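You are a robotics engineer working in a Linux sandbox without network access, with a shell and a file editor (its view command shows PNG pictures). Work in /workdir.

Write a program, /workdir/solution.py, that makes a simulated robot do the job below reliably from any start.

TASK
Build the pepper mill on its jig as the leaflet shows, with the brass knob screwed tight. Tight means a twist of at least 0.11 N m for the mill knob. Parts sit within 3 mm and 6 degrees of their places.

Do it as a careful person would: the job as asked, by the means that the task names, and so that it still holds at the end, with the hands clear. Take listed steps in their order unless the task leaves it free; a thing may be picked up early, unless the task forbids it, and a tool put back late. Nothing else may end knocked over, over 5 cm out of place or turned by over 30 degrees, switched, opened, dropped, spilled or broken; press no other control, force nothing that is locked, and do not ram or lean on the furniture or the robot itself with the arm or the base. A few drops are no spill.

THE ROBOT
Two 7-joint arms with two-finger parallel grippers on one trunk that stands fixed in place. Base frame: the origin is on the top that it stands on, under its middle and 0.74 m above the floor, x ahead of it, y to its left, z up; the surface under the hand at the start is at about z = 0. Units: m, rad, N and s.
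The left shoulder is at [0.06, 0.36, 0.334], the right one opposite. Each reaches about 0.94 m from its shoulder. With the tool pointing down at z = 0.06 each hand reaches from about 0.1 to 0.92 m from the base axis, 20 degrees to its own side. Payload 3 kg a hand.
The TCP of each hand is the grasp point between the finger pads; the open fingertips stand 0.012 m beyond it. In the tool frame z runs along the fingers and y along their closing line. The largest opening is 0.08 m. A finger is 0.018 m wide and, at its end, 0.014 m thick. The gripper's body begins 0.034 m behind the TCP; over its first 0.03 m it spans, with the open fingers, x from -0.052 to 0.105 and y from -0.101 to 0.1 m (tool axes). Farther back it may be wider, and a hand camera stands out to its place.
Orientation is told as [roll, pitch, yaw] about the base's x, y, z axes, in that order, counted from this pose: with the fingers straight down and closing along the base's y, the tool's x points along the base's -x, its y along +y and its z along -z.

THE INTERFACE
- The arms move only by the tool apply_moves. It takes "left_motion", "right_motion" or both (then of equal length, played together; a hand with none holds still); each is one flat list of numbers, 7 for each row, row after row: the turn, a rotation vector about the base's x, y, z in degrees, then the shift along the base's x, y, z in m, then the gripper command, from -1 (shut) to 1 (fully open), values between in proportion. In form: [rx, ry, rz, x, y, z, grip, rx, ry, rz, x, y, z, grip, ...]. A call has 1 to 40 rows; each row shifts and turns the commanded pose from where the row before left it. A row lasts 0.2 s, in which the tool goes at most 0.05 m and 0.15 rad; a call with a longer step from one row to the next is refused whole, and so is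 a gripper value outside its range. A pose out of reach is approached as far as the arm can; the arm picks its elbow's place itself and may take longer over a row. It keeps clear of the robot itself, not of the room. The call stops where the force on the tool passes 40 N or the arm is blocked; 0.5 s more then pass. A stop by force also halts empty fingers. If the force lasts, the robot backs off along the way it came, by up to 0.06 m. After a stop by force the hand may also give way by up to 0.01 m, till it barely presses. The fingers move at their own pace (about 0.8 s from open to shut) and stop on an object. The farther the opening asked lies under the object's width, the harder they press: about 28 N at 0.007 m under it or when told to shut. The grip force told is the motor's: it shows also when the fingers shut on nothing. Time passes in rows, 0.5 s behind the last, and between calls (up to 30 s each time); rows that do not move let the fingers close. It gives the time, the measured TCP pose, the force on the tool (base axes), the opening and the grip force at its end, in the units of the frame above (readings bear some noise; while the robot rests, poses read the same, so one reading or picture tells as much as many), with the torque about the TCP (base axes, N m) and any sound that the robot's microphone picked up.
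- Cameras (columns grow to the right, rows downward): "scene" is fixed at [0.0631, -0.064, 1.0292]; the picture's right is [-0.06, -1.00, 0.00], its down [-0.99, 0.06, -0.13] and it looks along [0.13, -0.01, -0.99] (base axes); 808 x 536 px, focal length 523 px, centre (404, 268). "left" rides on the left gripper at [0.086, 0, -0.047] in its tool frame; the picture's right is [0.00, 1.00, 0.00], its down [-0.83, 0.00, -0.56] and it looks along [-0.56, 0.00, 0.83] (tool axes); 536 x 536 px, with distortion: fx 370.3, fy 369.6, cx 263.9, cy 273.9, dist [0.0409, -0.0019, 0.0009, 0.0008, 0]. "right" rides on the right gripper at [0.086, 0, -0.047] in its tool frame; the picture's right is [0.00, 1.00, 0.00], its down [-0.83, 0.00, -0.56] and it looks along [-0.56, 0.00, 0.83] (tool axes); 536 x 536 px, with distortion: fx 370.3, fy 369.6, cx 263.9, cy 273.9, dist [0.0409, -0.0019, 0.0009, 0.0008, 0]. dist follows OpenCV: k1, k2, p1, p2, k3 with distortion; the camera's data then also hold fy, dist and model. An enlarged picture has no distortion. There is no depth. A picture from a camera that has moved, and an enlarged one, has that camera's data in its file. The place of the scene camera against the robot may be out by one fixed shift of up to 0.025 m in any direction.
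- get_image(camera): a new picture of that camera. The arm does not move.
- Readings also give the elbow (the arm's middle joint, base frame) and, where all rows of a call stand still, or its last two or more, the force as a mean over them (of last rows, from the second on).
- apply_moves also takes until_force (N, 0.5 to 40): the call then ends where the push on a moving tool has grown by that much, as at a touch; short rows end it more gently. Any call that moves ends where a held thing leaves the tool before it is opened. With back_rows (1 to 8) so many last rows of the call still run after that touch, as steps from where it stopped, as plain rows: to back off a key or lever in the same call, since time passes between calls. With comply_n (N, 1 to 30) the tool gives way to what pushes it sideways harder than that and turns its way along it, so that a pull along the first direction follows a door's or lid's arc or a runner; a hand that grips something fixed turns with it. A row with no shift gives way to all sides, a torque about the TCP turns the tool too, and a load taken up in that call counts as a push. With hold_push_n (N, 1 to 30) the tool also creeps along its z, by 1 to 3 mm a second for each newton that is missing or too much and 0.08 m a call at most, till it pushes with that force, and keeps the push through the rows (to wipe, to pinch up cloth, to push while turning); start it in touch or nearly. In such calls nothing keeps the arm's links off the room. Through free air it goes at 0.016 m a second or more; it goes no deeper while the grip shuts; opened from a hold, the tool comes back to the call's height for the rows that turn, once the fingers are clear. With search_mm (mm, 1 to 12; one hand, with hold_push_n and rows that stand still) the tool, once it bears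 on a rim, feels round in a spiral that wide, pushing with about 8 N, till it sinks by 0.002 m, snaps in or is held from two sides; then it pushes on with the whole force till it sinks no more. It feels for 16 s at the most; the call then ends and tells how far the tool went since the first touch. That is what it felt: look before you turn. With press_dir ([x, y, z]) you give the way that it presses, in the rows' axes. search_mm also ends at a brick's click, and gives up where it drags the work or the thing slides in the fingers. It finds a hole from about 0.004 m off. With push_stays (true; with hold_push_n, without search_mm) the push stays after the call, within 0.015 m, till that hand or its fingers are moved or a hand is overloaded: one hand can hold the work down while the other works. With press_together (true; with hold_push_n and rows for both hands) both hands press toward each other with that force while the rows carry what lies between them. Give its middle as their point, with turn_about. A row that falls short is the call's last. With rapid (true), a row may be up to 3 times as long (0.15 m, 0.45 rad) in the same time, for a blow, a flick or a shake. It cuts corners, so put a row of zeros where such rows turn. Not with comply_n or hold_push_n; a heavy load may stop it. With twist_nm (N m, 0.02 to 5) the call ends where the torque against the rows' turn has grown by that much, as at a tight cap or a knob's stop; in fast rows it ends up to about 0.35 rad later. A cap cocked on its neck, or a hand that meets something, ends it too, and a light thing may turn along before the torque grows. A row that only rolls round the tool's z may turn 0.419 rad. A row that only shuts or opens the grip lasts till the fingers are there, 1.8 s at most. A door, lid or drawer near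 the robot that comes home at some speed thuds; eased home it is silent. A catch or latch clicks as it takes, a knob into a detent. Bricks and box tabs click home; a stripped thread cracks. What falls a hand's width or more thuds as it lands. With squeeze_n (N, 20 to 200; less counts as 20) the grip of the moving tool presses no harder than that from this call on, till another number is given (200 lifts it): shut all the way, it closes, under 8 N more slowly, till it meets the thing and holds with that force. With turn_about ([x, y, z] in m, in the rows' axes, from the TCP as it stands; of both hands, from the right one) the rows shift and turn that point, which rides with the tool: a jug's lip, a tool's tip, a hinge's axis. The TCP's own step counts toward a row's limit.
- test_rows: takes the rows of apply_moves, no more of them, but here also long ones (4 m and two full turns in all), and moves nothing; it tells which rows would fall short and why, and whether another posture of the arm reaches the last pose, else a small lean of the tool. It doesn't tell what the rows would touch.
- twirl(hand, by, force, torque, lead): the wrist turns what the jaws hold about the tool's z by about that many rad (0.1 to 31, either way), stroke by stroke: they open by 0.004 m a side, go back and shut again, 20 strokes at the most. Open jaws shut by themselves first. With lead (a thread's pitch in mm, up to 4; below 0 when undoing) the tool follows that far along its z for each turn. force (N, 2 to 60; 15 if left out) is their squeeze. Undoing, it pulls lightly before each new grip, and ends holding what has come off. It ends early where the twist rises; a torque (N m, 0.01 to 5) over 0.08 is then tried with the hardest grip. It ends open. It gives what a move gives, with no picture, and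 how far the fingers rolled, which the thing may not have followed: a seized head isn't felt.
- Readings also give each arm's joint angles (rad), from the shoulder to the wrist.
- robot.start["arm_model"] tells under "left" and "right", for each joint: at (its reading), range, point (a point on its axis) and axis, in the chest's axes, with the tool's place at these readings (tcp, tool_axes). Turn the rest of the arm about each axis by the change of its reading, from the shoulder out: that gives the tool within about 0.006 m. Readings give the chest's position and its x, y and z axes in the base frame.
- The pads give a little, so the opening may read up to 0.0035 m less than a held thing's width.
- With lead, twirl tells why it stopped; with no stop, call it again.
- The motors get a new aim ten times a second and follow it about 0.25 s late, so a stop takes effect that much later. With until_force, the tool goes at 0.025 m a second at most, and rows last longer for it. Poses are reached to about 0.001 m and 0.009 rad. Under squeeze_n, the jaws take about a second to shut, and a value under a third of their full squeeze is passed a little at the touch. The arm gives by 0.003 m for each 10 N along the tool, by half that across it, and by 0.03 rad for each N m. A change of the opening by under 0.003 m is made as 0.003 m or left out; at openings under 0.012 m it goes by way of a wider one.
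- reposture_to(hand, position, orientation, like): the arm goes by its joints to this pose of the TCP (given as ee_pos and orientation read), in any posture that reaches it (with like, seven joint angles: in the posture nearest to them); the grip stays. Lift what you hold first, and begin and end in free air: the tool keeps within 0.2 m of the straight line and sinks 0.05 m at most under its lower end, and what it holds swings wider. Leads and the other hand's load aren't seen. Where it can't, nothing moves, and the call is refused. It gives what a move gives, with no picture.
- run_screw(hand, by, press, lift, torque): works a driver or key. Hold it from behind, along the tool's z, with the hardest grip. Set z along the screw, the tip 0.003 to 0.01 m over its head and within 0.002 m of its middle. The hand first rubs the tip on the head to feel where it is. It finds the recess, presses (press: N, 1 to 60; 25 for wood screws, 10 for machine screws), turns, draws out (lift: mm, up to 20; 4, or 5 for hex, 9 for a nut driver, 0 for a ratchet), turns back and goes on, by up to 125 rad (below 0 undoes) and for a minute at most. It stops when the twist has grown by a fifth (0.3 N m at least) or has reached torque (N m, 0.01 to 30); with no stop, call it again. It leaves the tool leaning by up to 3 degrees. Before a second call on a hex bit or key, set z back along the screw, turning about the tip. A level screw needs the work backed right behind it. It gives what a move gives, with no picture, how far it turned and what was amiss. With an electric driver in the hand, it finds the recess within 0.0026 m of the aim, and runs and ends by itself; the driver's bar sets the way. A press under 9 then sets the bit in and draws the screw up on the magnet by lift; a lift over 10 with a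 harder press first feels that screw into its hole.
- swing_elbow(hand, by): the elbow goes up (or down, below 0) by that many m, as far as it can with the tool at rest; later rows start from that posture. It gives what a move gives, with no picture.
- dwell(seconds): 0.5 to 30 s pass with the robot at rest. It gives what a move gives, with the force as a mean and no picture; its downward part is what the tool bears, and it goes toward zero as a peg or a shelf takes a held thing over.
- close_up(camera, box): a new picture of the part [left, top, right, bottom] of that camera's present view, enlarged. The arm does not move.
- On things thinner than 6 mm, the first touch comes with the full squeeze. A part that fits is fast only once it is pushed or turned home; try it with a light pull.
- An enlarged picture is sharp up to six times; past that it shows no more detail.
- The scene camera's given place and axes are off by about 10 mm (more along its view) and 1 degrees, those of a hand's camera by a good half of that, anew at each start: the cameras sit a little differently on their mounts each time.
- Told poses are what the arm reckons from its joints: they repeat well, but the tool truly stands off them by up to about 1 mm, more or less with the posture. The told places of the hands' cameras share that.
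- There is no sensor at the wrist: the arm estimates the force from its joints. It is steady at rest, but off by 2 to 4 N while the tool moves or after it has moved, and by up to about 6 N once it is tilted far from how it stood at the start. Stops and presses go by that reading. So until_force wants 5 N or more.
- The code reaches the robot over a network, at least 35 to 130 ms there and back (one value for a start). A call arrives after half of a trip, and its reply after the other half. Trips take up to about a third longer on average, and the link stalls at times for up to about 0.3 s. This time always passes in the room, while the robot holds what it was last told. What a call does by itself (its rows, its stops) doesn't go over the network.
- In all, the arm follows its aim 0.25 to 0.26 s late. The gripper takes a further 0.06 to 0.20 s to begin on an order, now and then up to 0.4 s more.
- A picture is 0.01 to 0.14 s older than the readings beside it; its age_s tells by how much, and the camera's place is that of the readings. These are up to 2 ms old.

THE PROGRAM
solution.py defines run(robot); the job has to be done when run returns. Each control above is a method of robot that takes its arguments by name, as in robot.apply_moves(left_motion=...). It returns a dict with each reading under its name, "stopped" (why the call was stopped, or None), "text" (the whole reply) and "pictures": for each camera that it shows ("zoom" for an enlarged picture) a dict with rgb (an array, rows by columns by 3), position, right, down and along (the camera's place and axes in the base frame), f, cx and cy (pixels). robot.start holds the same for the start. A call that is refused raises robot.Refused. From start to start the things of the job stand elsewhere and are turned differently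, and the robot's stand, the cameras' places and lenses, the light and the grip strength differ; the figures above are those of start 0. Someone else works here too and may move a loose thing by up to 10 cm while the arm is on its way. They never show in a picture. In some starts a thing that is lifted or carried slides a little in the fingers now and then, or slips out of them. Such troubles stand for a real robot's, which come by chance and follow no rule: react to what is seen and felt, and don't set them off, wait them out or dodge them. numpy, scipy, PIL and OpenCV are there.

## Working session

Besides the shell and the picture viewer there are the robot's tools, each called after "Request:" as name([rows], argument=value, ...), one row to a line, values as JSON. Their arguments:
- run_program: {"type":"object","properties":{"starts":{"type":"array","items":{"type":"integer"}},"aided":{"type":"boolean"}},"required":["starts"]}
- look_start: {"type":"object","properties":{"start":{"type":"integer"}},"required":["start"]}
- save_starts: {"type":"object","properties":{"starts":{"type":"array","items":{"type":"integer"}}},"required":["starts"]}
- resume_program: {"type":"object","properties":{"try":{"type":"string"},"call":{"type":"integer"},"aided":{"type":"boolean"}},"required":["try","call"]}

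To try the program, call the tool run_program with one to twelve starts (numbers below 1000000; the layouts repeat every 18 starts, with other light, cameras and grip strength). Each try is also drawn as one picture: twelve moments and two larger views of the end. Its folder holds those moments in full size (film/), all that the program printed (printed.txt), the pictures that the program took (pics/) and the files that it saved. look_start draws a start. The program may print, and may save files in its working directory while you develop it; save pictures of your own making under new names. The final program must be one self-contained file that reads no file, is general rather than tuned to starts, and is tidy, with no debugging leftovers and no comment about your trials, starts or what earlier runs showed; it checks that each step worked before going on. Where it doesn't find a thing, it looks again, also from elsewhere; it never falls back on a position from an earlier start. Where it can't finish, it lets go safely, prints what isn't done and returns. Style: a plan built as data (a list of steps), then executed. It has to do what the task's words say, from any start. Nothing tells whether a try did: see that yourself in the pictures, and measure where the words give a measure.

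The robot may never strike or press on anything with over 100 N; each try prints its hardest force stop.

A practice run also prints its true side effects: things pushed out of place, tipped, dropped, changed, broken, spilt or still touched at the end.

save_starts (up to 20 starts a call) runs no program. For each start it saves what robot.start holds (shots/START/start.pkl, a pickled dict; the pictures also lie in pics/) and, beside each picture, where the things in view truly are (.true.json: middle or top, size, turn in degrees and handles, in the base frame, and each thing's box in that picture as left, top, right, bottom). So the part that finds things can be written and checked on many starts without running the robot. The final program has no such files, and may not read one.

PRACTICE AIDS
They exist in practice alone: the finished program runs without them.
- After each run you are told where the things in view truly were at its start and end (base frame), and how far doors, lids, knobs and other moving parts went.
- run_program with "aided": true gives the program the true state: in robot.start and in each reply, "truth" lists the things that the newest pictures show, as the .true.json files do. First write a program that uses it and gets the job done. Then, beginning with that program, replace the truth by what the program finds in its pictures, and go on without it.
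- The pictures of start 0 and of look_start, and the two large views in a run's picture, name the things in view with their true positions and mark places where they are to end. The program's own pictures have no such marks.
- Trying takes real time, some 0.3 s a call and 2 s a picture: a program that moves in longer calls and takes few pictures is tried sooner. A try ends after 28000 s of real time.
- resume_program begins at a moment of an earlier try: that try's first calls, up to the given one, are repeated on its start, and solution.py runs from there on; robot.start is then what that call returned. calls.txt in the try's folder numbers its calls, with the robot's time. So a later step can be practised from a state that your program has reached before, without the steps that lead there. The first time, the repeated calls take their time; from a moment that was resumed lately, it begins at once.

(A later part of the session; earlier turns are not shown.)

```bash
cd /workdir; ls; ls dev src; wc -l src/*.py
```

```text
__pycache__
dev
pics
runs
shots
solution.py
src
start0
dev:
a1.py
a2.py
a3.py
a4.py
base.py
build.sh
data.py
e1.py
e2.py
e3.py
e4.py
e5.py
e6.py
ed.py
fits.py
full.py
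kin.py
layouts.py
log.sh
m1.py
mont.py
p_block.py
spy.py
t_arm.py
t_cal.py
t_cone.py
t_cone2.py
t_cone3.py
t_dims.py
t_drift.py
t_find.py
t_fit.py
t_hand.py
t_hold.py
t_id.py
t_jig.py
t_lie.py
t_plan.py
t_post.py
t_sp.py
t_table.py
t_tip.py
t_touch.py
t_travel.py
t_why.py
t_why2.py
vis0.py
x_probe.py
x_topple.py

src:
10_head.py
20_parts.py
30_view.py
40_kin.py
42_find.py
45_route.py
50_arm.py
55_bench.py
60_job.py
70_plan.py
  151 src/10_head.py
  142 src/20_parts.py
  214 src/30_view.py
  197 src/40_kin.py
  137 src/42_find.py
  209 src/45_route.py
  197 src/50_arm.py
  115 src/55_bench.py
  395 src/60_job.py
   45 src/70_plan.py
 1802 total
```

```bash
cd /workdir; cat src/10_head.py src/20_parts.py src/30_view.py
```

```text
"""Builds the pepper mill on its jig, in the order of the leaflet.

The hand cameras are calibrated on the jig and find the parts by fitting their
shapes to the pictures. Every path is simulated against a model of the table
before it is driven. PLAN, at the end of the file, lists the steps.
Lengths are in m, angles in rad, forces in N.
"""
import itertools
from collections import defaultdict
from contextlib import suppress
from dataclasses import dataclass, field, replace
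from functools import cached_property

import cv2
import numpy as np
from scipy.optimize import least_squares
from scipy.spatial.transform import Rotation

UP = np.array([0.0, 0.0, 1.0])
FINGERS_DOWN = np.diag([-1.0, 1.0, -1.0])
QUARTER = np.pi / 2


class Trouble(Exception):
    """A step has gone wrong in a way that another attempt may mend."""


# ---------------------------------------------------------------- geometry

def norm(v):
    return np.linalg.norm(v, axis=-1)


def unit(v):
    return v / np.maximum(norm(v), 1e-12)[..., None]


def turn(rotvec):
    """The matrix of a rotation vector, or the matrices of several."""
    return Rotation.from_rotvec(rotvec).as_matrix()


def turn_between(start, end):
    """The rotation vector that takes one set of axes to another."""
    return Rotation.from_matrix(end @ np.swapaxes(start, -1, -2)).as_rotvec()


def about_z(angle):
    return turn(np.multiply.outer(angle, UP))


def tool_axes(yaw, lean=0.0):
    """Axes of a hand that points down; a positive lean raises its camera."""
    return about_z(yaw) @ turn(np.multiply.outer(lean, [0.0, 1.0, 0.0])) @ FINGERS_DOWN


def heading(v):
    return np.arctan2(v[..., 1], v[..., 0])


def wrap(angle, period=2 * np.pi):
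    return (angle + period / 2) % period - period / 2


def at_height(points, height):
    points = np.array(points, float)
    points[..., 2] = height
    return points


def lattice(steps):
    """The points of a grid from -1 to 1, with so many steps to either side along each axis."""
    return np.stack(np.meshgrid(*(np.arange(-n, n + 1) / n for n in steps)), -1).reshape(-1, len(steps))


def crossing(first, second):
    """Where two rays (origin, direction) come nearest to each other, and how far apart they are there."""
    (a, u), (b, v) = first, second
    s, t = np.linalg.lstsq(np.c_[u, -v], b - a, rcond=None)[0]
    return (a + s * u + b + t * v) / 2, norm(a + s * u - b - t * v)


def nearest_rotation(matrix):
    u, _, vt = np.linalg.svd(matrix)
    return u @ vt


def righting(axis):
    """The shortest rotation that brings an axis to point up."""
    side = np.cross(axis, UP)
    if norm(side) < 1e-9:
        return np.eye(3) if axis[2] > 0 else turn([np.pi, 0.0, 0.0])
    return turn(unit(side) * np.arctan2(norm(side), axis[2]))


@dataclass
class Pose:
    """An origin and three axes, which are the columns of R."""
    p: np.ndarray
    R: np.ndarray = field(default_factory=lambda: np.eye(3))

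    def __matmul__(self, other):
        return Pose(self.p + self.R @ other.p, self.R @ other.R)

    def inverse(self):
        return Pose(-self.R.T @ self.p, self.R.T)

    def out(self, points):
        return points @ self.R.T + self.p

    def into(self, points):
        return (points - self.p) @ self.R

    def shifted(self, by):
        return Pose(self.p + by, self.R)

    def changed(self, by, pivot):
        """Shifted by by[:3] and turned by by[3:] about a point."""
        rotation = turn(by[3:])
        return Pose(pivot + by[:3] + rotation @ (self.p - pivot), rotation @ self.R)

    def step_to(self, other):
        return np.r_[turn_between(self.R, other.R), other.p - self.p]

    def spun(self, angle):
        return Pose(self.p, self.R @ about_z(angle))

    def raised(self, by):
        return self.shifted(by * UP)

    @property
    def axis(self):
        return self.R[:, 2]

    @property
    def tilt(self):
        return np.arccos(np.clip(self.R[2, 2], -1, 1))

    @property
    def yaw(self):
        return heading((righting(self.axis) @ self.R)[:, 0])


def is_upright(pose):
    return pose.tilt < 0.15


def is_lying(pose):
    return abs(pose.axis[2]) < 0.98


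# -------------------------------------------------------------- the things

LEAN = np.radians(42)
BOSS_HEIGHT, SHOULDER_HEIGHT, TIP_HEIGHT = 0.03, 0.1615, 0.1765


class Shape:
    """A solid made by sweeping a profile round the z axis, in a circle or a square.

    The outside and the bore are lists of (height, radius) in mm from the bottom
    up. The outside is square up to a height, and may be longer along y there.
    Where it is round, its radius is scaled by the factors of a pattern of ridges.
    """
    SIDES = 48

    def __init__(self, outside, bore=(), square_to=-1.0, square_bore=False, stretch=1.0, ridges=(1.0,)):
        self.outside = np.array(outside, float) / 1000
        self.bore = np.array(bore or [(outside[0][0], 0.01), (outside[-1][0], 0.01)], float) / 1000
        self.square_to, self.square_bore, self.stretch = square_to / 1000, square_bore, stretch
        self.height = self.outside[-1, 0]
        angles = np.arange(self.SIDES) * 2 * np.pi / self.SIDES
        circle = np.c_[np.cos(angles), np.sin(angles)]
        square = circle / np.abs(circle).max(1, keepdims=True)
        ridged, self.core = circle * np.resize(ridges, self.SIDES)[:, None], min(ridges)
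        rings = [(z, r * (square * [1, stretch] if z <= self.square_to else ridged)) for z, r in self.outside]
        rings += [(z, r * (square if square_bore else circle)) for z, r in self.bore[::-1]]
        self.corners = grid = np.array([np.c_[xy, np.full(self.SIDES, z)] for z, xy in rings])
        self.radius = norm(grid[..., :2]).max()
        onward, around = np.roll(grid, -1, 0), np.roll(grid, -1, 1)
        faces = unit(np.cross(around - onward, np.roll(around, -1, 0) - grid))
        self.edges = np.stack([np.vstack([grid, grid]), np.vstack([around, onward])], 2).reshape(-1, 2, 3)
        beside = np.vstack([np.roll(faces, 1, 0), np.roll(faces, 1, 1)])
        self.faces = np.stack([np.vstack([faces, faces]), beside], 2).reshape(-1, 2, 3)
        self.sharp = (self.faces[:, 0] * self.faces[:, 1]).sum(1) < np.cos(np.radians(40))

    def radius_at(self, height):
        return np.interp(height, *self.outside.T)

    def contains(self, points, skin=0.0002):
        x, y, z = np.abs(points[..., 0]), np.abs(points[..., 1]), points[..., 2]
        out = np.where(z <= self.square_to, np.maximum(x, y / self.stretch), np.hypot(x, y) / self.core)
        inner = np.maximum(x, y) if self.square_bore else np.hypot(x, y)
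        solid = (z > self.outside[0, 0] + skin) & (z < self.height - skin)
        for level in (z - skin, z + skin):
            solid &= out < self.radius_at(level) - skin
            solid &= inner > np.interp(level, *self.bore.T, left=-1, right=-1) + skin
        return solid


@dataclass(frozen=True, eq=False)
class Thing:
    name: str
    shape: Shape
    colour: tuple       # ranges of its log(red / blue) and its log brightness, less those of the table
    seat: float = 0.0   # how high its bottom is in the finished mill
    grips: tuple = ()   # (lean, height of the TCP over its bottom), the best first
    hold: float = 0.0   # how far from its bottom it is taken to be stood up after a fall
    rests: tuple = ()   # the tilts, in degrees, at which it can lie on the table
    keyed: bool = False

    @property
    def height(self):
        return self.shape.height

    @property
    def radius(self):
        return self.shape.radius

    @property
    def spins(self):
        """The turns about its axis that are tried for it."""
        return np.arange(6 * round(self.shape.stretch) if self.keyed else 1) * np.pi / 12

    @property
    def has_ends(self):
        """Whether its two ends differ and it can stand on either."""
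        return 180 in self.rests

    @property
    def size(self):
        return np.hypot(self.height, 2 * self.radius)

    def middle(self, pose):
        return pose.out(self.height / 2 * UP)

    def hull(self, pose):
        return pose.out(self.shape.corners[:len(self.shape.outside), ::3].reshape(-1, 3))

    def reversed(self, pose):
        """Its pose on the table when turned end for end."""
        tilt, yaw = np.pi - pose.tilt, heading(-pose.axis)
        tilt = min(np.radians((0, *self.rests)), key=lambda rest: abs(rest - tilt))
        return self.resting(tilt, yaw).shifted(at_height(self.middle(pose), 0))

    def resting(self, tilt, yaw):
        """Its pose on the table at a tilt toward a heading, with its middle over the origin."""
        pose = Pose(np.zeros(3), about_z(yaw) @ turn([0.0, tilt, 0.0]))
        return pose.shifted(-at_height(self.middle(pose), self.hull(pose)[:, 2].min() if tilt else 0))


STEEL, DARK_STEEL, BRASS = ((0, 0.45), (-0.5, 1.5)), ((0, 0.35), (-1.2, -0.2)), ((0.9, 3), (-1, 1))
BEECH, WALNUT = ((0.5, 1.2), (-0.25, 0.6)), ((0.25, 0.8), (-1.2, -0.3))
THREADED_END = [(145.51, 2.68), (158, 2.68), (159.3, 2.3), (160.3, 1.35), (160.7, 0.02)]

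JIG = Thing("jig", Shape([(0, 59.8), (11.5, 59.8), (12, 18.8), (30, 18.8)],
                         [(16.4, 0.01), (16.4, 7.4), (30, 7.5)], square_to=11.5, square_bore=True), BEECH, keyed=True)
HOLDER = Thing("shaft's holder", Shape([(0, 20), (20, 20)], [(6, 0.01), (6, 7.5), (20, 7.5)],
                                       square_to=20, square_bore=True, stretch=1.875), BEECH, keyed=True)
SHAFT = Thing("mill shaft", Shape([(0.15, 6.9), (13.7, 6.9), (14, 6.6), (14, 2.95), (145.5, 2.95), *THREADED_END],
                                  square_to=145.5),
              STEEL, seat=0.016, grips=((0, 0.136),), hold=0.12, rests=(91.7, 99, 82), keyed=True)
CONE = Thing("grinding cone", Shape([(0, 12), (9, 12), (18, 7.5)], [(0, 3.35), (18, 3.35)],
                                    square_bore=True, ridges=(0.955, 1, 1)),
             STEEL, seat=0.03, grips=((LEAN, 0.015),), hold=0.013, rests=(90, 116, 180), keyed=True)
RING = Thing("grinding ring", Shape([(0, 19), (16.8, 19), (18, 17.8)], [(0, 12.9), (9, 12.9), (18, 8.75)]),
             DARK_STEEL, seat=0.03, grips=((LEAN, 0.015),), hold=0.014, rests=(90, 180))
SPRING = Thing("spring", Shape([(2, 6.2), (13, 6.2)], [(2, 5.3), (13, 5.3)]),
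               DARK_STEEL, seat=0.048, grips=((LEAN, 0.015),), hold=0.014, rests=(90,))
BUSH = Thing("guide bush", Shape([(0, 13), (8.5, 13), (9.5, 12)], [(0, 4.75), (9.5, 4.75)]),
             BRASS, seat=0.062, grips=((LEAN, 0.015),), hold=0.013, rests=(90,))
FOOT = Thing("mill foot",
             Shape([(0, 27.7), (1.3, 28.8), (12, 28.8), (26, 26.6), (30, 27.1), (39, 25.5), (52, 25.3),
                    (52, 18.8), (59, 18.8), (60, 17.8)], [(0, 20.7), (1.3, 19.5), (36.5, 19.5), (36.5, 13.9), (60, 13.9)]),
             WALNUT, seat=0.012, grips=((LEAN, 0.051),), hold=0.042, rests=(95, 180))
BODY = Thing("mill body",
             Shape([(0, 25.5), (8.7, 25.5), (19.8, 22), (29.5, 20.5), (37.8, 20.9), (48.3, 22.3), (57, 24.9), (60, 25.4)],
                   [(0, 19.5), (8.7, 19.5), (8.7, 13.9), (60, 13.9)]),
             BEECH, seat=0.064, grips=((LEAN, 0.04),), hold=0.036, rests=(90, 180))
HEAD = Thing("mill head",
             Shape([(0, 12.5), (1, 13.4), (7, 13.4), (7, 23.9), (13.5, 27.4), (26.5, 27.4), (35.4, 22.3), (38.5, 15.8)],
                   [(0, 6.1), (1.8, 4.75), (38.5, 4.75)]),
             WALNUT, seat=0.117, grips=((LEAN, 0.021), (0, 0.028)), hold=0.026, rests=(30, 90, 180))
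PLATE = Thing("drive plate", Shape([(0, 15), (7.7, 15), (8.5, 14.2)], [(0, 3.35), (8.5, 3.35)], square_bore=True),
              STEEL, seat=0.1555, grips=((0, 0.011), (LEAN, 0.015)), hold=0.013, rests=(90,), keyed=True)
KNOB = Thing("mill knob", Shape([(0, 8.1), (3, 8.1), (5, 10.9), (15.5, 10.9), (16.5, 10.4), (19.8, 7), (20.5, 5)]),
             BRASS, seat=0.164, grips=((0, 0.0135),), hold=0.014, rests=(90, 180))
PARTS = (SHAFT, CONE, RING, SPRING, BUSH, FOOT, BODY, HEAD, PLATE, KNOB)

ROD = Thing("shaft's rod", Shape([(15, 2.95), (145.5, 2.95), *THREADED_END], square_to=145.5), STEEL, keyed=True)
FINGER = Thing("finger", Shape([(0, 7), (60, 7)], square_to=60, stretch=1.3), DARK_STEEL)


# ---------------------------------------------------------------- pictures

def camera_pose(picture):
    axes = np.array([picture["right"], picture["down"], picture["along"]]).T
    return Pose(np.array(picture["position"]), nearest_rotation(axes))


def sample(image, pixels):
    pixels = np.ascontiguousarray(pixels, np.float32)
    return cv2.remap(image, pixels, None, cv2.INTER_LINEAR, borderMode=cv2.BORDER_CONSTANT)


class View:
    """A picture without distortion from a camera that rides on a tool."""
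    DIRECTIONS = 12

    def __init__(self, picture, tool, mount):
        self.rgb, self.tool, self.camera = picture["rgb"], tool, tool @ mount
        self.f, self.centre = picture["f"], np.array([picture["cx"], picture["cy"]])
        self.size = np.array(self.rgb.shape[1::-1])

    def project(self, points, camera=None):
        local = (camera or self.camera).into(points)
        return self.centre + self.f * local[..., :2] / np.maximum(local[..., 2:], 0.005)

    def on_level(self, pixels, height):
        rays = np.concatenate([(pixels - self.centre) / self.f, np.ones_like(pixels[..., :1])], -1)
        rays = rays @ self.camera.R.T
        return self.camera.p + rays * (height - self.camera.p[2]) / np.minimum(rays[..., 2:], -0.05)

    def shows(self, pixels):
        return ((pixels > 2) & (pixels < self.size - 3)).all(-1)

    def scale(self, point):
        """Pixels to the metre at a point."""
        return self.f / max(self.camera.into(point)[2], 0.005)

    def cover(self, points):
        """The mask of the hull of some points."""
        mask = np.zeros(self.rgb.shape[:2], np.uint8)
        pixels = np.clip(self.project(points.reshape(-1, 3)), -9999, 9999)
        return cv2.fillConvexPoly(mask, cv2.convexHull(pixels.round().astype(np.int32)), 1) > 0

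    @cached_property
    def slopes(self):
        """The gradients of the three colours along x and y, in units of the grain."""
        smooth = cv2.GaussianBlur(np.sqrt(self.rgb.astype(np.float32) + 4), (0, 0), 1.3)
        along = [cv2.Sobel(smooth, cv2.CV_32F, dx, 1 - dx) for dx in (1, 0)]
        grain = max(np.median(np.hypot(norm(along[0]), norm(along[1]))), 0.1)
        return [slope / grain for slope in along]

    @staticmethod
    def edginess(slope_x, slope_y, normal):
        """How steep a picture is along a normal, and how clear an edge that is, from 0 to 1."""
        square = ((slope_x * normal[..., :1] + slope_y * normal[..., 1:]) ** 2).sum(-1)
        whole = (slope_x ** 2 + slope_y ** 2).sum(-1) + 1e-6
        return np.sqrt(square), square / (square + 12) * (square / whole) ** 3

    @cached_property
    def edge_maps(self):
        angles = np.arange(self.DIRECTIONS) * np.pi / self.DIRECTIONS
        normals = np.c_[np.cos(angles), np.sin(angles)].astype(np.float32)
        return np.dstack([self.edginess(*self.slopes, normal)[1] for normal in normals])

    def outline(self, shape, pose, hiders=(), count=320):
        """Points of a shape that should lie on edges of the picture, and the edges' normals."""
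        eye = pose.into(self.camera.p)
        facing = np.einsum("nfa,na->nf", shape.faces, eye - shape.edges.mean(1)) > 0
        edges = shape.edges[(facing[:, 0] != facing[:, 1]) | (shape.sharp & facing.any(1))]
        ends = self.project(pose.out(edges))
        run = ends[:, 1] - ends[:, 0]
        length = np.cumsum(norm(run) * self.shows(ends).any(1) + 1e-9)
        along = (np.arange(count) + 0.5) / count * length[-1]
        index = np.searchsorted(length, along)
        left = (length[index] - along) / (norm(run[index]) + 1e-9)
        points = edges[index, 1] + left[:, None] * (edges[index, 0] - edges[index, 1])
        placed = pose.out(points)
        steps = np.r_[0.0006, 0.0012, np.arange(0.002, 0.07, 0.0015), np.arange(0.07, 0.17, 0.004)]
        rays = placed[:, None] + unit(self.camera.p - placed)[:, None] * steps[:, None]
        seen = self.shows(self.project(placed)) & (placed[:, 2] > -0.002)
        seen &= ~shape.contains(pose.into(rays)).any(1)
        for hider, place in hiders:
            seen &= ~hider.shape.contains(place.into(rays)).any(1)
        return points[seen], unit(run[index][seen] @ [[0, -1], [1, 0]])

    def edges_near(self, pixels, normals, reach):
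        """The clearest edge near each pixel along its normal, and how clear it is."""
        offsets = np.arange(-reach - 1, reach + 1.01, 0.5)
        line = pixels[:, None] + offsets[:, None] * normals[:, None]
        steep, clear = self.edginess(*(sample(s, line) for s in self.slopes), normals[:, None])
        before, here, after = steep[:, :-2], steep[:, 1:-1], steep[:, 2:]
        merit = ((here >= before) & (here > after)) * clear[:, 1:-1]
        best = (merit * here ** 0.25 * np.exp(-0.5 * (offsets[1:-1] / reach) ** 2)).argmax(1)
        at = np.arange(len(pixels)), best
        bend = np.minimum(before[at] - 2 * here[at] + after[at], -1e-6)
        offset = offsets[1:-1][best] + 0.25 * np.clip((before[at] - after[at]) / bend, -2, 2)
        return pixels + offset[:, None] * normals, merit[at]


# ------------------------------------------------------- fitting the shapes

def freedom(shift=(0, 0, 0), rotation=(0, 0, 0), axes=np.eye(3)):
    """The ways in which a pose may be off, one in each row, at their full length."""
    rows = np.diag(np.r_[shift, rotation]) @ np.kron(np.eye(2), axes.T)
    return rows[norm(rows) > 0]


@dataclass
class Match:
    """Points of a shape, and the edges in a view that belong to them."""
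    view: View
    points: np.ndarray
    normals: np.ndarray
    pixels: np.ndarray
    weights: np.ndarray

    @classmethod
    def of(cls, view, shape, pose, hiders, reach):
        points, normals = view.outline(shape, pose, hiders)
        if len(points) < 12:
            return cls(view, points, normals, np.zeros_like(normals), np.zeros(len(points)))
        return cls(view, points, normals, *view.edges_near(view.project(pose.out(points)), normals, reach))

    def misses(self, pose, camera=None):
        return ((self.view.project(pose.out(self.points), camera) - self.pixels) * self.normals).sum(1)


@dataclass
class Fit:
    """The poses of a shape around a guess, each given by its shares of the freedom."""
    view: View
    shape: Shape
    guess: Pose
    free: np.ndarray
    hiders: list
    pivot: np.ndarray

    def pose(self, shares):
        return self.guess.changed(shares @ self.free, self.pivot)

    def pixels(self, points, shares):
        changes = shares @ self.free
        turned = (self.guess.out(points) - self.pivot) @ np.swapaxes(turn(changes[:, 3:]), 1, 2)
        return self.view.project(turned + (self.pivot + changes[:, :3])[:, None])

    def search(self, middle, span, keep):
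        """The shares whose outlines lie best on edges, from ever finer grids."""
        view = self.view
        points, normals = view.outline(self.shape, self.pose(middle), self.hiders, count=200)
        if len(points) < 12:
            return []
        nudged = self.pixels(points, middle + 0.01 * np.diag(span)) - self.pixels(points, middle[None])
        travel, spacing = 100 * np.percentile(norm(nudged), 80, axis=1), 2.5
        while np.prod(2 * np.ceil(travel / spacing) + 1) > 7000:
            spacing *= 1.1
        steps = np.ceil(travel / spacing)
        shares = np.clip(middle + span * lattice(steps), -1, 1)
        moved = self.pixels(points, shares)
        direction = np.round(heading(normals) / np.pi * view.DIRECTIONS).astype(int) % view.DIRECTIONS
        maps = cv2.dilate(view.edge_maps, np.ones((2 * int(spacing / 2) + 1,) * 2, np.uint8))
        x, y = np.moveaxis(np.clip(moved.round().astype(int), 0, view.size - 1), -1, 0)
        shown = view.shows(moved)
        merit = (maps[y, x, direction] * shown).sum(1) / np.maximum(shown.sum(1), 0.7 * len(points))
        merit -= 0.02 * norm(shares)
        found, finer = [], spacing > 4 and steps.max() > 2
        for _ in range(keep):
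            best = merit.argmax()
            found += self.search(shares[best], span * np.minimum(1.3 / steps, 1), 1) if finer else [shares[best]]
            merit[norm(moved - moved[best]).mean(1) < 1.5 * spacing] = -1
        return found

    def refine(self, shares):
        """Draws a pose onto the edges; gives it and the share of its outline that edges bear out."""
        snug = max(1.5, 0.0003 * self.view.scale(self.pivot))
        for reach in (snug + 2.5, snug, snug):
            match = Match.of(self.view, self.shape, self.pose(shares), self.hiders, reach)

            def misses(trial):
                return np.r_[match.misses(self.pose(trial)) * match.weights * 3 / reach, trial]

            shares = least_squares(misses, 0.999 * shares, bounds=(-1, 1), loss="cauchy", max_nfev=10).x
        borne = match.weights * np.exp(-(match.misses(self.pose(shares)) / snug) ** 2)
        return self.pose(shares), borne.sum() / max(len(borne), 60)


def locate(view, thing, guess, free, hiders=(), keep=3, pivot=None):
    """The best fit of a thing within the freedom around a guess, and its support."""
    fit = Fit(view, thing.shape, guess, free, hiders, thing.middle(guess) if pivot is None else pivot)
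    starts = fit.search(np.zeros(len(free)), np.ones(len(free)), keep)
    return max(map(fit.refine, starts), key=support_of, default=(guess, 0.0))


def support_of(found):
    return found[1]


def locate_nearest(view, thing, guess, freedoms, hiders, pivot):
    """The fit within the first of ever wider freedoms, unless a wider one gives a clearly better fit."""
    fits = [locate(view, thing, guess, free, hiders, pivot=pivot) for free in freedoms]
    return fits[np.argmax([support - 0.08 * rank for rank, (_, support) in enumerate(fits)])]


def adjust_mount(matches, jig, told):
    """The camera's pose on its tool and the jig's pose that agree best with views of the jig."""
    def poses(x):
        return told @ Pose(x[:3], turn(x[3:6])), Pose(at_height(jig.p, 0) + x[6:9], about_z(x[9]) @ jig.R)

    def misses(x):
        mount, place = poses(x)
        seen = [match.misses(place, match.view.tool @ mount) * match.weights
                / (0.00015 * match.view.scale(place.p) * np.sqrt(len(match.weights))) for match in matches]
        return np.concatenate(seen + [x / ([0.01] * 3 + [0.015] * 3 + [0.1, 0.1, 0.001, 1])])

    return poses(least_squares(misses, np.zeros(10), loss="soft_l1", x_scale="jac").x)
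```

```bash
cd /workdir; cat src/40_kin.py src/42_find.py
```

```text
# ------------------------------------------------- the robot and its room

# Balls that cover the right arm: link, place from the shoulder with all joints
# at zero, radius. The left arm is its mirror image.
ARM_BALLS = np.array([
    (0, 0.0, 0.0, -0.27, 0.08), (0, -0.07, 0.0, -0.27, 0.09), (0, 0.0, 0.0, -0.17, 0.065),
    (1, 0.0, 0.0, -0.08, 0.075), (1, 0.0, 0.06, 0.0, 0.07), (1, 0.0, -0.06, 0.0, 0.07),
    (2, 0.0, 0.0, 0.1, 0.07), (3, 0.0, 0.0, 0.19, 0.062), (3, 0.02, 0.0, 0.26, 0.065),
    (3, 0.0825, 0.05, 0.316, 0.06), (3, 0.0825, -0.05, 0.316, 0.06),
    (4, 0.03, 0.0, 0.38, 0.068), (5, 0.0, 0.0, 0.45, 0.06), (5, 0.0, 0.025, 0.52, 0.058),
    (5, 0.0, 0.075, 0.575, 0.045), (5, 0.0, 0.088, 0.635, 0.048), (5, 0.0, 0.08, 0.7, 0.062),
    (6, 0.0, 0.0, 0.7, 0.064), (6, -0.045, 0.0, 0.7, 0.056), (6, -0.088, 0.0, 0.652, 0.052),
    (6, -0.088, 0.0, 0.725, 0.05)])
TRUNK_BALLS, FOREARM_FROM = slice(0, 7), 14

# Balls that cover the wrist, the camera and the gripper's body, in tool axes.
WRIST_BALLS = [(0.0, 0.0, -0.14, 0.052)] + [(0.0, side * y, z, r) for side in (-1, 1) for y, z, r in
                                            ((0.06, -0.145, 0.03), (0.085, -0.105, 0.02))]
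CAMERA_BALLS = [(0.093, 0.0, -0.068, 0.025), (0.065, 0.0, -0.086, 0.008), (0.045, 0.0, -0.094, 0.008)]
PALM_BALLS = ([(0.0, y, -0.08, 0.026) for y in np.linspace(-0.08, 0.08, 7)]
              + [(x, y, -0.047, 0.011) for x in (-0.01, 0.01) for y in np.linspace(-0.093, 0.093, 13)]
              + [(-0.044, y, z, 0.009) for y in (-0.011, 0.011) for z in (-0.056, -0.079)])
HAND_BALLS = np.array(WRIST_BALLS + CAMERA_BALLS + PALM_BALLS)

OPEN = 0.08
POLE = [(-0.01, 0.0, 0.035, 1.1), (0.0, 0.0, 0.06, 0.115), (0.04, 0.0, 0.045, 0.115)]
LEAFLET_HALF_WIDTH, LEAFLET_HEIGHT, LEAFLET_RUN, LEAFLET_DEPTH = 0.21, 0.265, 0.135, 0.2


def finger_balls(gap):
    """Balls that cover the fingers at an opening, in tool axes."""
    return np.array([(x, side * (gap / 2 + y), z, r) for side in (-1, 1) for x, y, z, r in
                     ((-0.004, 0.007, 0.005, 0.0095), (0.004, 0.007, 0.005, 0.0095),
                      (0.0, 0.012, -0.012, 0.011), (0.0, 0.02, -0.028, 0.012))])


@dataclass
class Room:
    """What a moving arm has to keep clear of."""
    posts: list            # x, y, radius and top of upright cylinders
    blocks: list           # pose, half lengths and top of boxes on the table
    leaflet: Pose          # the middle of its front edge, with x to its back
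    wall: float            # the x of the wall behind the table
    other_arm: np.ndarray  # balls
    floor: float = 0.0     # the height that all but the fingers stay above
    slack: float = 0.0     # how much of the usual margin is given up in a tight place

    def distance(self, points):
        posts = np.array(self.posts)
        across = norm(points[..., None, :2] - posts[:, :2]) - posts[:, 2]
        nearest = np.minimum(self.outside(across, points[..., 2:] - posts[:, 3]).min(-1), self.wall - points[..., 0])
        for pose, half, top in self.blocks:
            beside = np.abs(pose.into(points)[..., :2]) - half
            across = self.outside(beside[..., 0], beside[..., 1])
            nearest = np.minimum(nearest, self.outside(across, points[..., 2] - top))
        x, y, z = np.moveaxis(self.leaflet.into(points), -1, 0)
        front = (z * LEAFLET_RUN - x * LEAFLET_HEIGHT) / np.hypot(LEAFLET_RUN, LEAFLET_HEIGHT)
        section = np.maximum(np.maximum(front, x - LEAFLET_DEPTH), z - LEAFLET_HEIGHT)
        return np.minimum(nearest, self.outside(section, np.abs(y) - LEAFLET_HALF_WIDTH) - 0.006)

    @staticmethod
    def outside(a, b):
        return np.hypot(np.maximum(a, 0), np.maximum(b, 0)) + np.minimum(np.maximum(a, b), 0)


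class Chain:
    """Kinematics of one arm; q holds one posture in each row."""

    def __init__(self, model, chest):
        self.low, self.high = np.array(model["range"]).T + [[0.01], [-0.01]]
        self.points = chest.out(np.array(model["point"]))
        self.axes = unit(np.array(model["axis"]) @ chest.R.T)
        self.tool = chest @ Pose(np.array(model["tcp"]), np.array(model["tool_axes"]).T)
        links = self.links(-np.array([model["at"]]))
        p, R = self.tcp(links)
        self.points, self.axes = (v[0] for v in self.joints(links))
        self.tool = Pose(p[0], nearest_rotation(R[0]))
        self.shoulder = self.points[0]
        self.handedness = np.sign(self.axes[0, 2])

    def links(self, q):
        """How each link is turned and shifted from where it is at zero."""
        R, p = np.tile(np.eye(3), (len(q), 8, 1, 1)), np.zeros((len(q), 8, 3))
        for j, (point, axis) in enumerate(zip(self.points, self.axes)):
            k = np.cross(np.eye(3), axis)
            angle = q[:, j, None, None]
            R[:, j + 1] = R[:, j] @ (np.eye(3) + np.sin(angle) * k + (1 - np.cos(angle)) * (k @ k))
            p[:, j + 1] = p[:, j] + (R[:, j] - R[:, j + 1]) @ point
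        return R, p

    def joints(self, links):
        R, p = links[0][:, :7], links[1][:, :7]
        return np.einsum("njab,jb->nja", R, self.points) + p, np.einsum("njab,jb->nja", R, self.axes)

    def tcp(self, links):
        return links[0][:, 7] @ self.tool.p + links[1][:, 7], links[0][:, 7] @ self.tool.R

    def pose(self, q):
        p, R = self.tcp(self.links(q[None]))
        return Pose(p[0], R[0])

    def balls(self, q, carried):
        """Centres and radii of the arm's balls, then of those in tool axes."""
        links = self.links(q)
        link = ARM_BALLS[:, 0].astype(int)
        at_zero = ARM_BALLS[:, 1:4] * [1, self.handedness, 1] + self.shoulder
        arm = np.einsum("nsab,sb->nsa", links[0][:, link], at_zero)
        p, R = self.tcp(links)
        hand = carried[:, :3] @ np.swapaxes(R, 1, 2) + p[:, None]
        return np.hstack([arm + links[1][:, link], hand]), np.r_[ARM_BALLS[:, 4], carried[:, 3]]

    def jacobian(self, links):
        points, axes = self.joints(links)
        return np.swapaxes(np.dstack([np.cross(axes, self.tcp(links)[0][:, None] - points), axes]), 1, 2)

    def step(self, q, p, R, centring=0.0):
        """The smallest change of the joints toward a pose, and what was missing before it."""
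        links = self.links(q)
        at, axes = self.tcp(links)
        error, jacobian = np.hstack([p - at, turn_between(axes, R)]), self.jacobian(links)
        place = (2 * q - self.low - self.high) / (self.high - self.low)
        drift = -centring * place ** 5
        free = np.ones_like(q)
        for _ in range(2):
            j = jacobian * free[:, None]
            rest = error[..., None] - j @ drift[..., None]
            solved = np.linalg.solve(j @ np.swapaxes(j, 1, 2) + 1e-4 * np.eye(6), rest)
            change = (np.swapaxes(j, 1, 2) @ solved)[..., 0] + drift * free
            free = free * ~((np.abs(place) > 0.999) & (change * place > 0))
        change *= np.minimum(1, 0.35 / np.maximum(np.abs(change).max(1, keepdims=True), 1e-9))
        return np.clip(q + change, self.low, self.high), norm(error[:, :3]) + 0.1 * norm(error[:, 3:])

    def postures(self, p, R):
        """Postures that reach the poses, and for each the index of its pose."""
        sign = self.handedness
        seeds = np.array([(sign * swing, bend, -sign * 1.15 * swing, 2.3, sign * wrist, 1.0, 0.0)
                          for swing, bend, wrist in ((0, 0.2, 0), (1, 0.7, 0.8), (-1, 0.7, -0.8),
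                                                     (1.3, -0.9, -1.5), (-1.3, -0.9, 1.5))])
        index = np.repeat(np.arange(len(p)), 2 * len(seeds))
        q = np.tile(np.repeat(seeds, 2, axis=0), (len(p), 1))
        p, R = p[index], R[index]
        q[:, 0] += sign * heading(p - self.shoulder)
        roll = turn_between(self.tcp(self.links(q))[1], R)
        q[:, 6] = np.einsum("na,na->n", roll, self.joints(self.links(q))[1][:, 6])
        q[1::2, 6] -= np.sign(q[1::2, 6]) * 2 * np.pi
        usable = (q[:, 6] > self.low[6] - 1) & (q[:, 6] < self.high[6] + 1)
        q, p, R, index = np.clip(q, self.low, self.high)[usable], p[usable], R[usable], index[usable]
        for centring in [0.15] * 24 + [0.0] * 5:
            q, missing = self.step(q, p, R, centring)
        return q[missing < 5e-4], index[missing < 5e-4]

    def strain(self, q):
        """Grows as a posture nears the joints' ends or a singularity, stretches out or drops its elbow."""
        room, links = np.minimum(q - self.low, self.high - q), self.links(q)
        elbow, jacobian = self.joints(links)[0][:, 3], self.jacobian(links)
        agility = np.sqrt(np.abs(np.linalg.det(jacobian @ np.swapaxes(jacobian, 1, 2))))
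        return ((np.maximum(1 - room / [0.4, 0.4, 0.4, 0.2, 0.4, 0.3, 0.4], 0) ** 2).sum(1)
                + 3 * np.maximum(1 - agility / 0.04, 0) ** 2
                + 2 * np.maximum(1.1 - q[:, 3], 0) + 4 * np.maximum(0.56 - elbow[:, 2], 0))

    def clearance(self, q, room, carried):
        """The least room around the arm and what it carries, less a margin for the arm."""
        centres, radii = self.balls(q, np.vstack([HAND_BALLS, carried]))
        arm, fixed = len(ARM_BALLS), len(ARM_BALLS) + len(HAND_BALLS)
        gaps = room.distance(centres) - radii + room.slack
        gaps[:, :fixed] = np.minimum(gaps[:, :fixed], centres[:, :fixed, 2] - radii[:fixed] - room.floor)
        gaps[:, :arm + len(WRIST_BALLS)] -= 0.008
        least = gaps[:, TRUNK_BALLS.stop:].min(1)
        for balls, reach, first, margin in (
                (centres[:, TRUNK_BALLS], radii[TRUNK_BALLS], FOREARM_FROM, 0.005),
                (room.other_arm[None, :, :3], room.other_arm[:, 3], TRUNK_BALLS.stop, 0.025)):
            near = centres[:, first:]
            squares = ((near ** 2).sum(2)[..., None] + (balls ** 2).sum(2)[:, None]
                       - 2 * near @ np.swapaxes(balls, 1, 2))
            apart = np.sqrt(np.maximum(squares, 0)) - reach - radii[first:, None]
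            least = np.minimum(least, apart.min((1, 2)) - margin)
        return least

    def follow(self, q, legs, room, carried):
        """Simulates straight legs (p, R) from each posture.

        Gives the last postures, the least clearance (negative where a leg is
        out of reach) and the greatest strain on the way.
        """
        least, strain = np.full(len(q), np.inf), self.strain(q)
        for p, R in legs:
            p0, R0 = self.tcp(self.links(q))
            shift, rotvec = p - p0, turn_between(R0, R)
            count = int(max(norm(shift).max() / 0.025, norm(rotvec).max() / 0.15)) + 1
            for share in np.arange(1, count + 1) / count:
                before = q
                for _ in range(3):
                    q, missing = self.step(q, p0 + share * shift, turn(share * rotvec) @ R0)
                lost = (missing > 0.001) | (np.abs(q - before).max(1) > 0.45)
                least = np.minimum(least, np.where(lost, -1.0, self.clearance(q, room, carried)))
                strain = np.maximum(strain, self.strain(q))
        return q, least, strain


# ---------------------------------------------------------- finding things

BALL = 1.15 * unit(np.array([v for v in itertools.product((-1, 0, 1), repeat=3) if any(v)], float))


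def leaflet_corners(pose, margin=0.0):
    section = [(-margin, 0), (LEAFLET_DEPTH + margin, 0), (LEAFLET_RUN - margin, LEAFLET_HEIGHT + margin)]
    return pose.out(np.array([(x, side * (LEAFLET_HALF_WIDTH + margin), z)
                              for x, z in section for side in (-1, 1)]))


def leaflet_contrast(views, places):
    """For places (x, y, yaw): how much brighter than its surroundings the sheet's rim would be."""
    across = np.linspace(-0.95, 0.95, 20) * LEAFLET_HALF_WIDTH
    slope = unit(np.array([LEAFLET_RUN, 0, LEAFLET_HEIGHT]))
    rim = [((0, y, 0), slope) for y in across]
    rim += [(s * slope + (0, side * LEAFLET_HALF_WIDTH, 0), (0, -side, 0))
            for side in (-1, 1) for s in np.linspace(0.01, 0.12, 7)]
    points, inward = np.swapaxes(np.array(rim), 0, 1)
    axes, origins = np.swapaxes(about_z(places[:, 2]), 1, 2), at_height(places, 0)[:, None]
    total, count = 0, 0
    for view in views:
        red = cv2.GaussianBlur(np.log(view.rgb[..., 0].astype(np.float32) + 10), (0, 0), 1.5)
        inner, outer = (view.project((points + step * inward) @ axes + origins) for step in (0.014, -0.014))
        shown = view.shows(inner) & view.shows(outer)
        total += (np.clip((sample(red, inner) - sample(red, outer)) / 0.5, -1, 1) * shown).sum(1)
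        count += shown.sum(1)
    return total / np.maximum(count, 20)


def find_leaflet(views):
    best, span = np.array([0.5, 0.0, 0.0]), np.array([0.18, 0.36, 0.45])
    for steps in ((12, 20, 7), (5, 5, 5)):
        places = best + span * lattice(steps)
        contrast = leaflet_contrast(views, places)
        best, span = places[contrast > contrast.max() - 0.02].mean(0), 1.5 * span / steps
    return Pose(at_height(best, 0), about_z(best[2])), contrast.max()


class Sight:
    """A view of the table: where the top is not hidden by known solids, and where it looks odd."""

    def __init__(self, view, top, solids, smoothing):
        self.view = view
        grid = np.dstack(np.meshgrid(*(np.arange(n, dtype=float) for n in view.size)))
        spots = view.on_level(grid, 0.0)[..., :2]
        self.open = ((spots > top[0] + 0.012) & (spots < top[1] - 0.012)).all(-1)
        for points in solids:
            if view.camera.into(points)[..., 2].max() > 0.01:
                self.open &= ~view.cover(points)
        logs = np.log(cv2.GaussianBlur(view.rgb.astype(np.float32), (0, 0), 0.9) + 10)
        tint = logs - logs.mean(2, keepdims=True)
        usual = np.median(tint[self.open], axis=0) if self.open.any() else 0
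        bare = self.open & (norm(tint - usual) < 0.08)
        for _ in range(2):
            sums = np.dstack([logs, np.ones(bare.shape)]).astype(np.float32) * bare[..., None]
            sums = cv2.GaussianBlur(sums, (0, 0), smoothing) + 0.003 * sums.mean((0, 1)) + 1e-9
            self.colour = logs - sums[..., :3] / sums[..., 3:]
            light = self.colour.mean(2)
            odd = np.hypot(norm(self.colour - light[..., None]) / 0.07, light / 0.3) > 1
            bare = self.open & (cv2.dilate(odd.astype(np.uint8), np.ones((7, 7))) == 0)
        odd = cv2.morphologyEx((odd & self.open).astype(np.uint8), cv2.MORPH_CLOSE, np.ones((3, 3)))
        self.contours = cv2.findContours(odd, cv2.RETR_EXTERNAL, cv2.CHAIN_APPROX_NONE)[0]
        self.odd = cv2.drawContours(odd, self.contours, -1, 1, cv2.FILLED) > 0

    def blobs(self):
        """The odd patches that are larger than crumbs: large ones first, those that are cut off last."""
        inner = cv2.erode(np.pad(self.open[1:-1, 1:-1], 1).astype(np.uint8), np.ones((3, 3)))
        blobs = []
        for contour in self.contours:
            middle, sides, _ = rectangle = cv2.minAreaRect(contour)
            runs = np.diff(self.view.on_level(cv2.boxPoints(rectangle), 0.0), axis=0)
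            scale = self.view.scale(self.view.on_level(np.array(middle), 0.015))
            length, area = (max(sides) + 1) / scale, cv2.contourArea(contour) / scale ** 2
            if 0.009 < length < 0.23 and area > 0.005 ** 2:
                cut = inner[contour[:, 0, 1], contour[:, 0, 0]].mean() < 0.7
                blobs.append(Blob(self.view, np.array(middle), length, heading(max(runs, key=norm)), area, cut))
        return sorted(blobs, key=lambda blob: (blob.cut, -blob.area))

    def has_stray(self, point, reach):
        """Whether anything thicker than a finger stands near a point."""
        width = int(0.014 * self.view.scale(point)) + 1
        rows, columns = np.nonzero(cv2.erode(self.odd.astype(np.uint8), np.ones((width, width))))
        return (norm(self.view.on_level(np.c_[columns, rows].astype(float), 0.0) - point) < reach).any()

    def likeness(self, thing, pose):
        """How well a thing at a pose would account for an odd patch, by its outline and colour."""
        cover = self.view.cover(thing.hull(pose))
        rim = 2 * int(0.004 * self.view.scale(pose.p)) + 1
        near = cv2.dilate(cover.astype(np.uint8), np.ones((rim, rim))) > 0
        inside = cover & self.odd
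        if not inside.any():
            return 0.0
        overlap = inside.sum() / max((cover & self.open | near & self.odd).sum(), 0.6 * cover.sum())
        colour = np.median(self.colour[inside] @ np.array([[1, 0, -1], [1 / 3] * 3]).T, axis=0)
        return overlap - np.abs(colour - np.clip(colour, *np.transpose(thing.colour))) @ [1.5, 0.7]


@dataclass
class Blob:
    view: View
    pixel: np.ndarray
    length: float
    yaw: float
    area: float
    cut: bool

    def point(self, height):
        return self.view.on_level(self.pixel, height)


def poses_for(blob, thing, tilt):
    """Guesses at how a thing at a tilt lies in a blob, each with how far it may be off."""
    lying = abs(np.sin(tilt)) > 0.1
    for yaw in blob.yaw + np.arange(0, 12, 6 if thing is SHAFT else 1) * np.pi / 6 if lying else thing.spins:
        guess = thing.resting(tilt, yaw)
        guess = guess.shifted(at_height(blob.point(thing.middle(guess)[2]), 0))
        sides = cv2.minAreaRect(blob.view.project(thing.hull(guess)).astype(np.float32))[1]
        yield guess, 0.005 + abs(blob.length - max(sides) / blob.view.scale(guess.p)) / 2


def identify(sight, blob, things, fallen, depth=0.0):
    """The thing that accounts best for a blob: its score from 0 to 2, the thing and its pose."""
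    best = 0.0, None, None
    for thing in sorted(things, key=lambda thing: abs(thing.size - blob.length)):
        if best[0] > 1.5 or blob.length < (1.0 if blob.cut else 1.4) * thing.radius:
            continue
        for tilt in np.radians((0, *thing.rests) if thing in fallen else (0,)):
            for guess, slack in poses_for(blob, thing, tilt):
                lying = is_lying(guess)
                free = freedom((slack, slack, depth), (0, 0, 0.3 if lying else 0.15 * thing.keyed))
                pose, support = locate(sight.view, thing, guess, free, keep=1 if lying or thing.keyed else 3)
                if support > max(best[0] - 1, 0.2):
                    best = max(best, (support + sight.likeness(thing, pose), thing, pose), key=lambda b: b[0])
    return best
```

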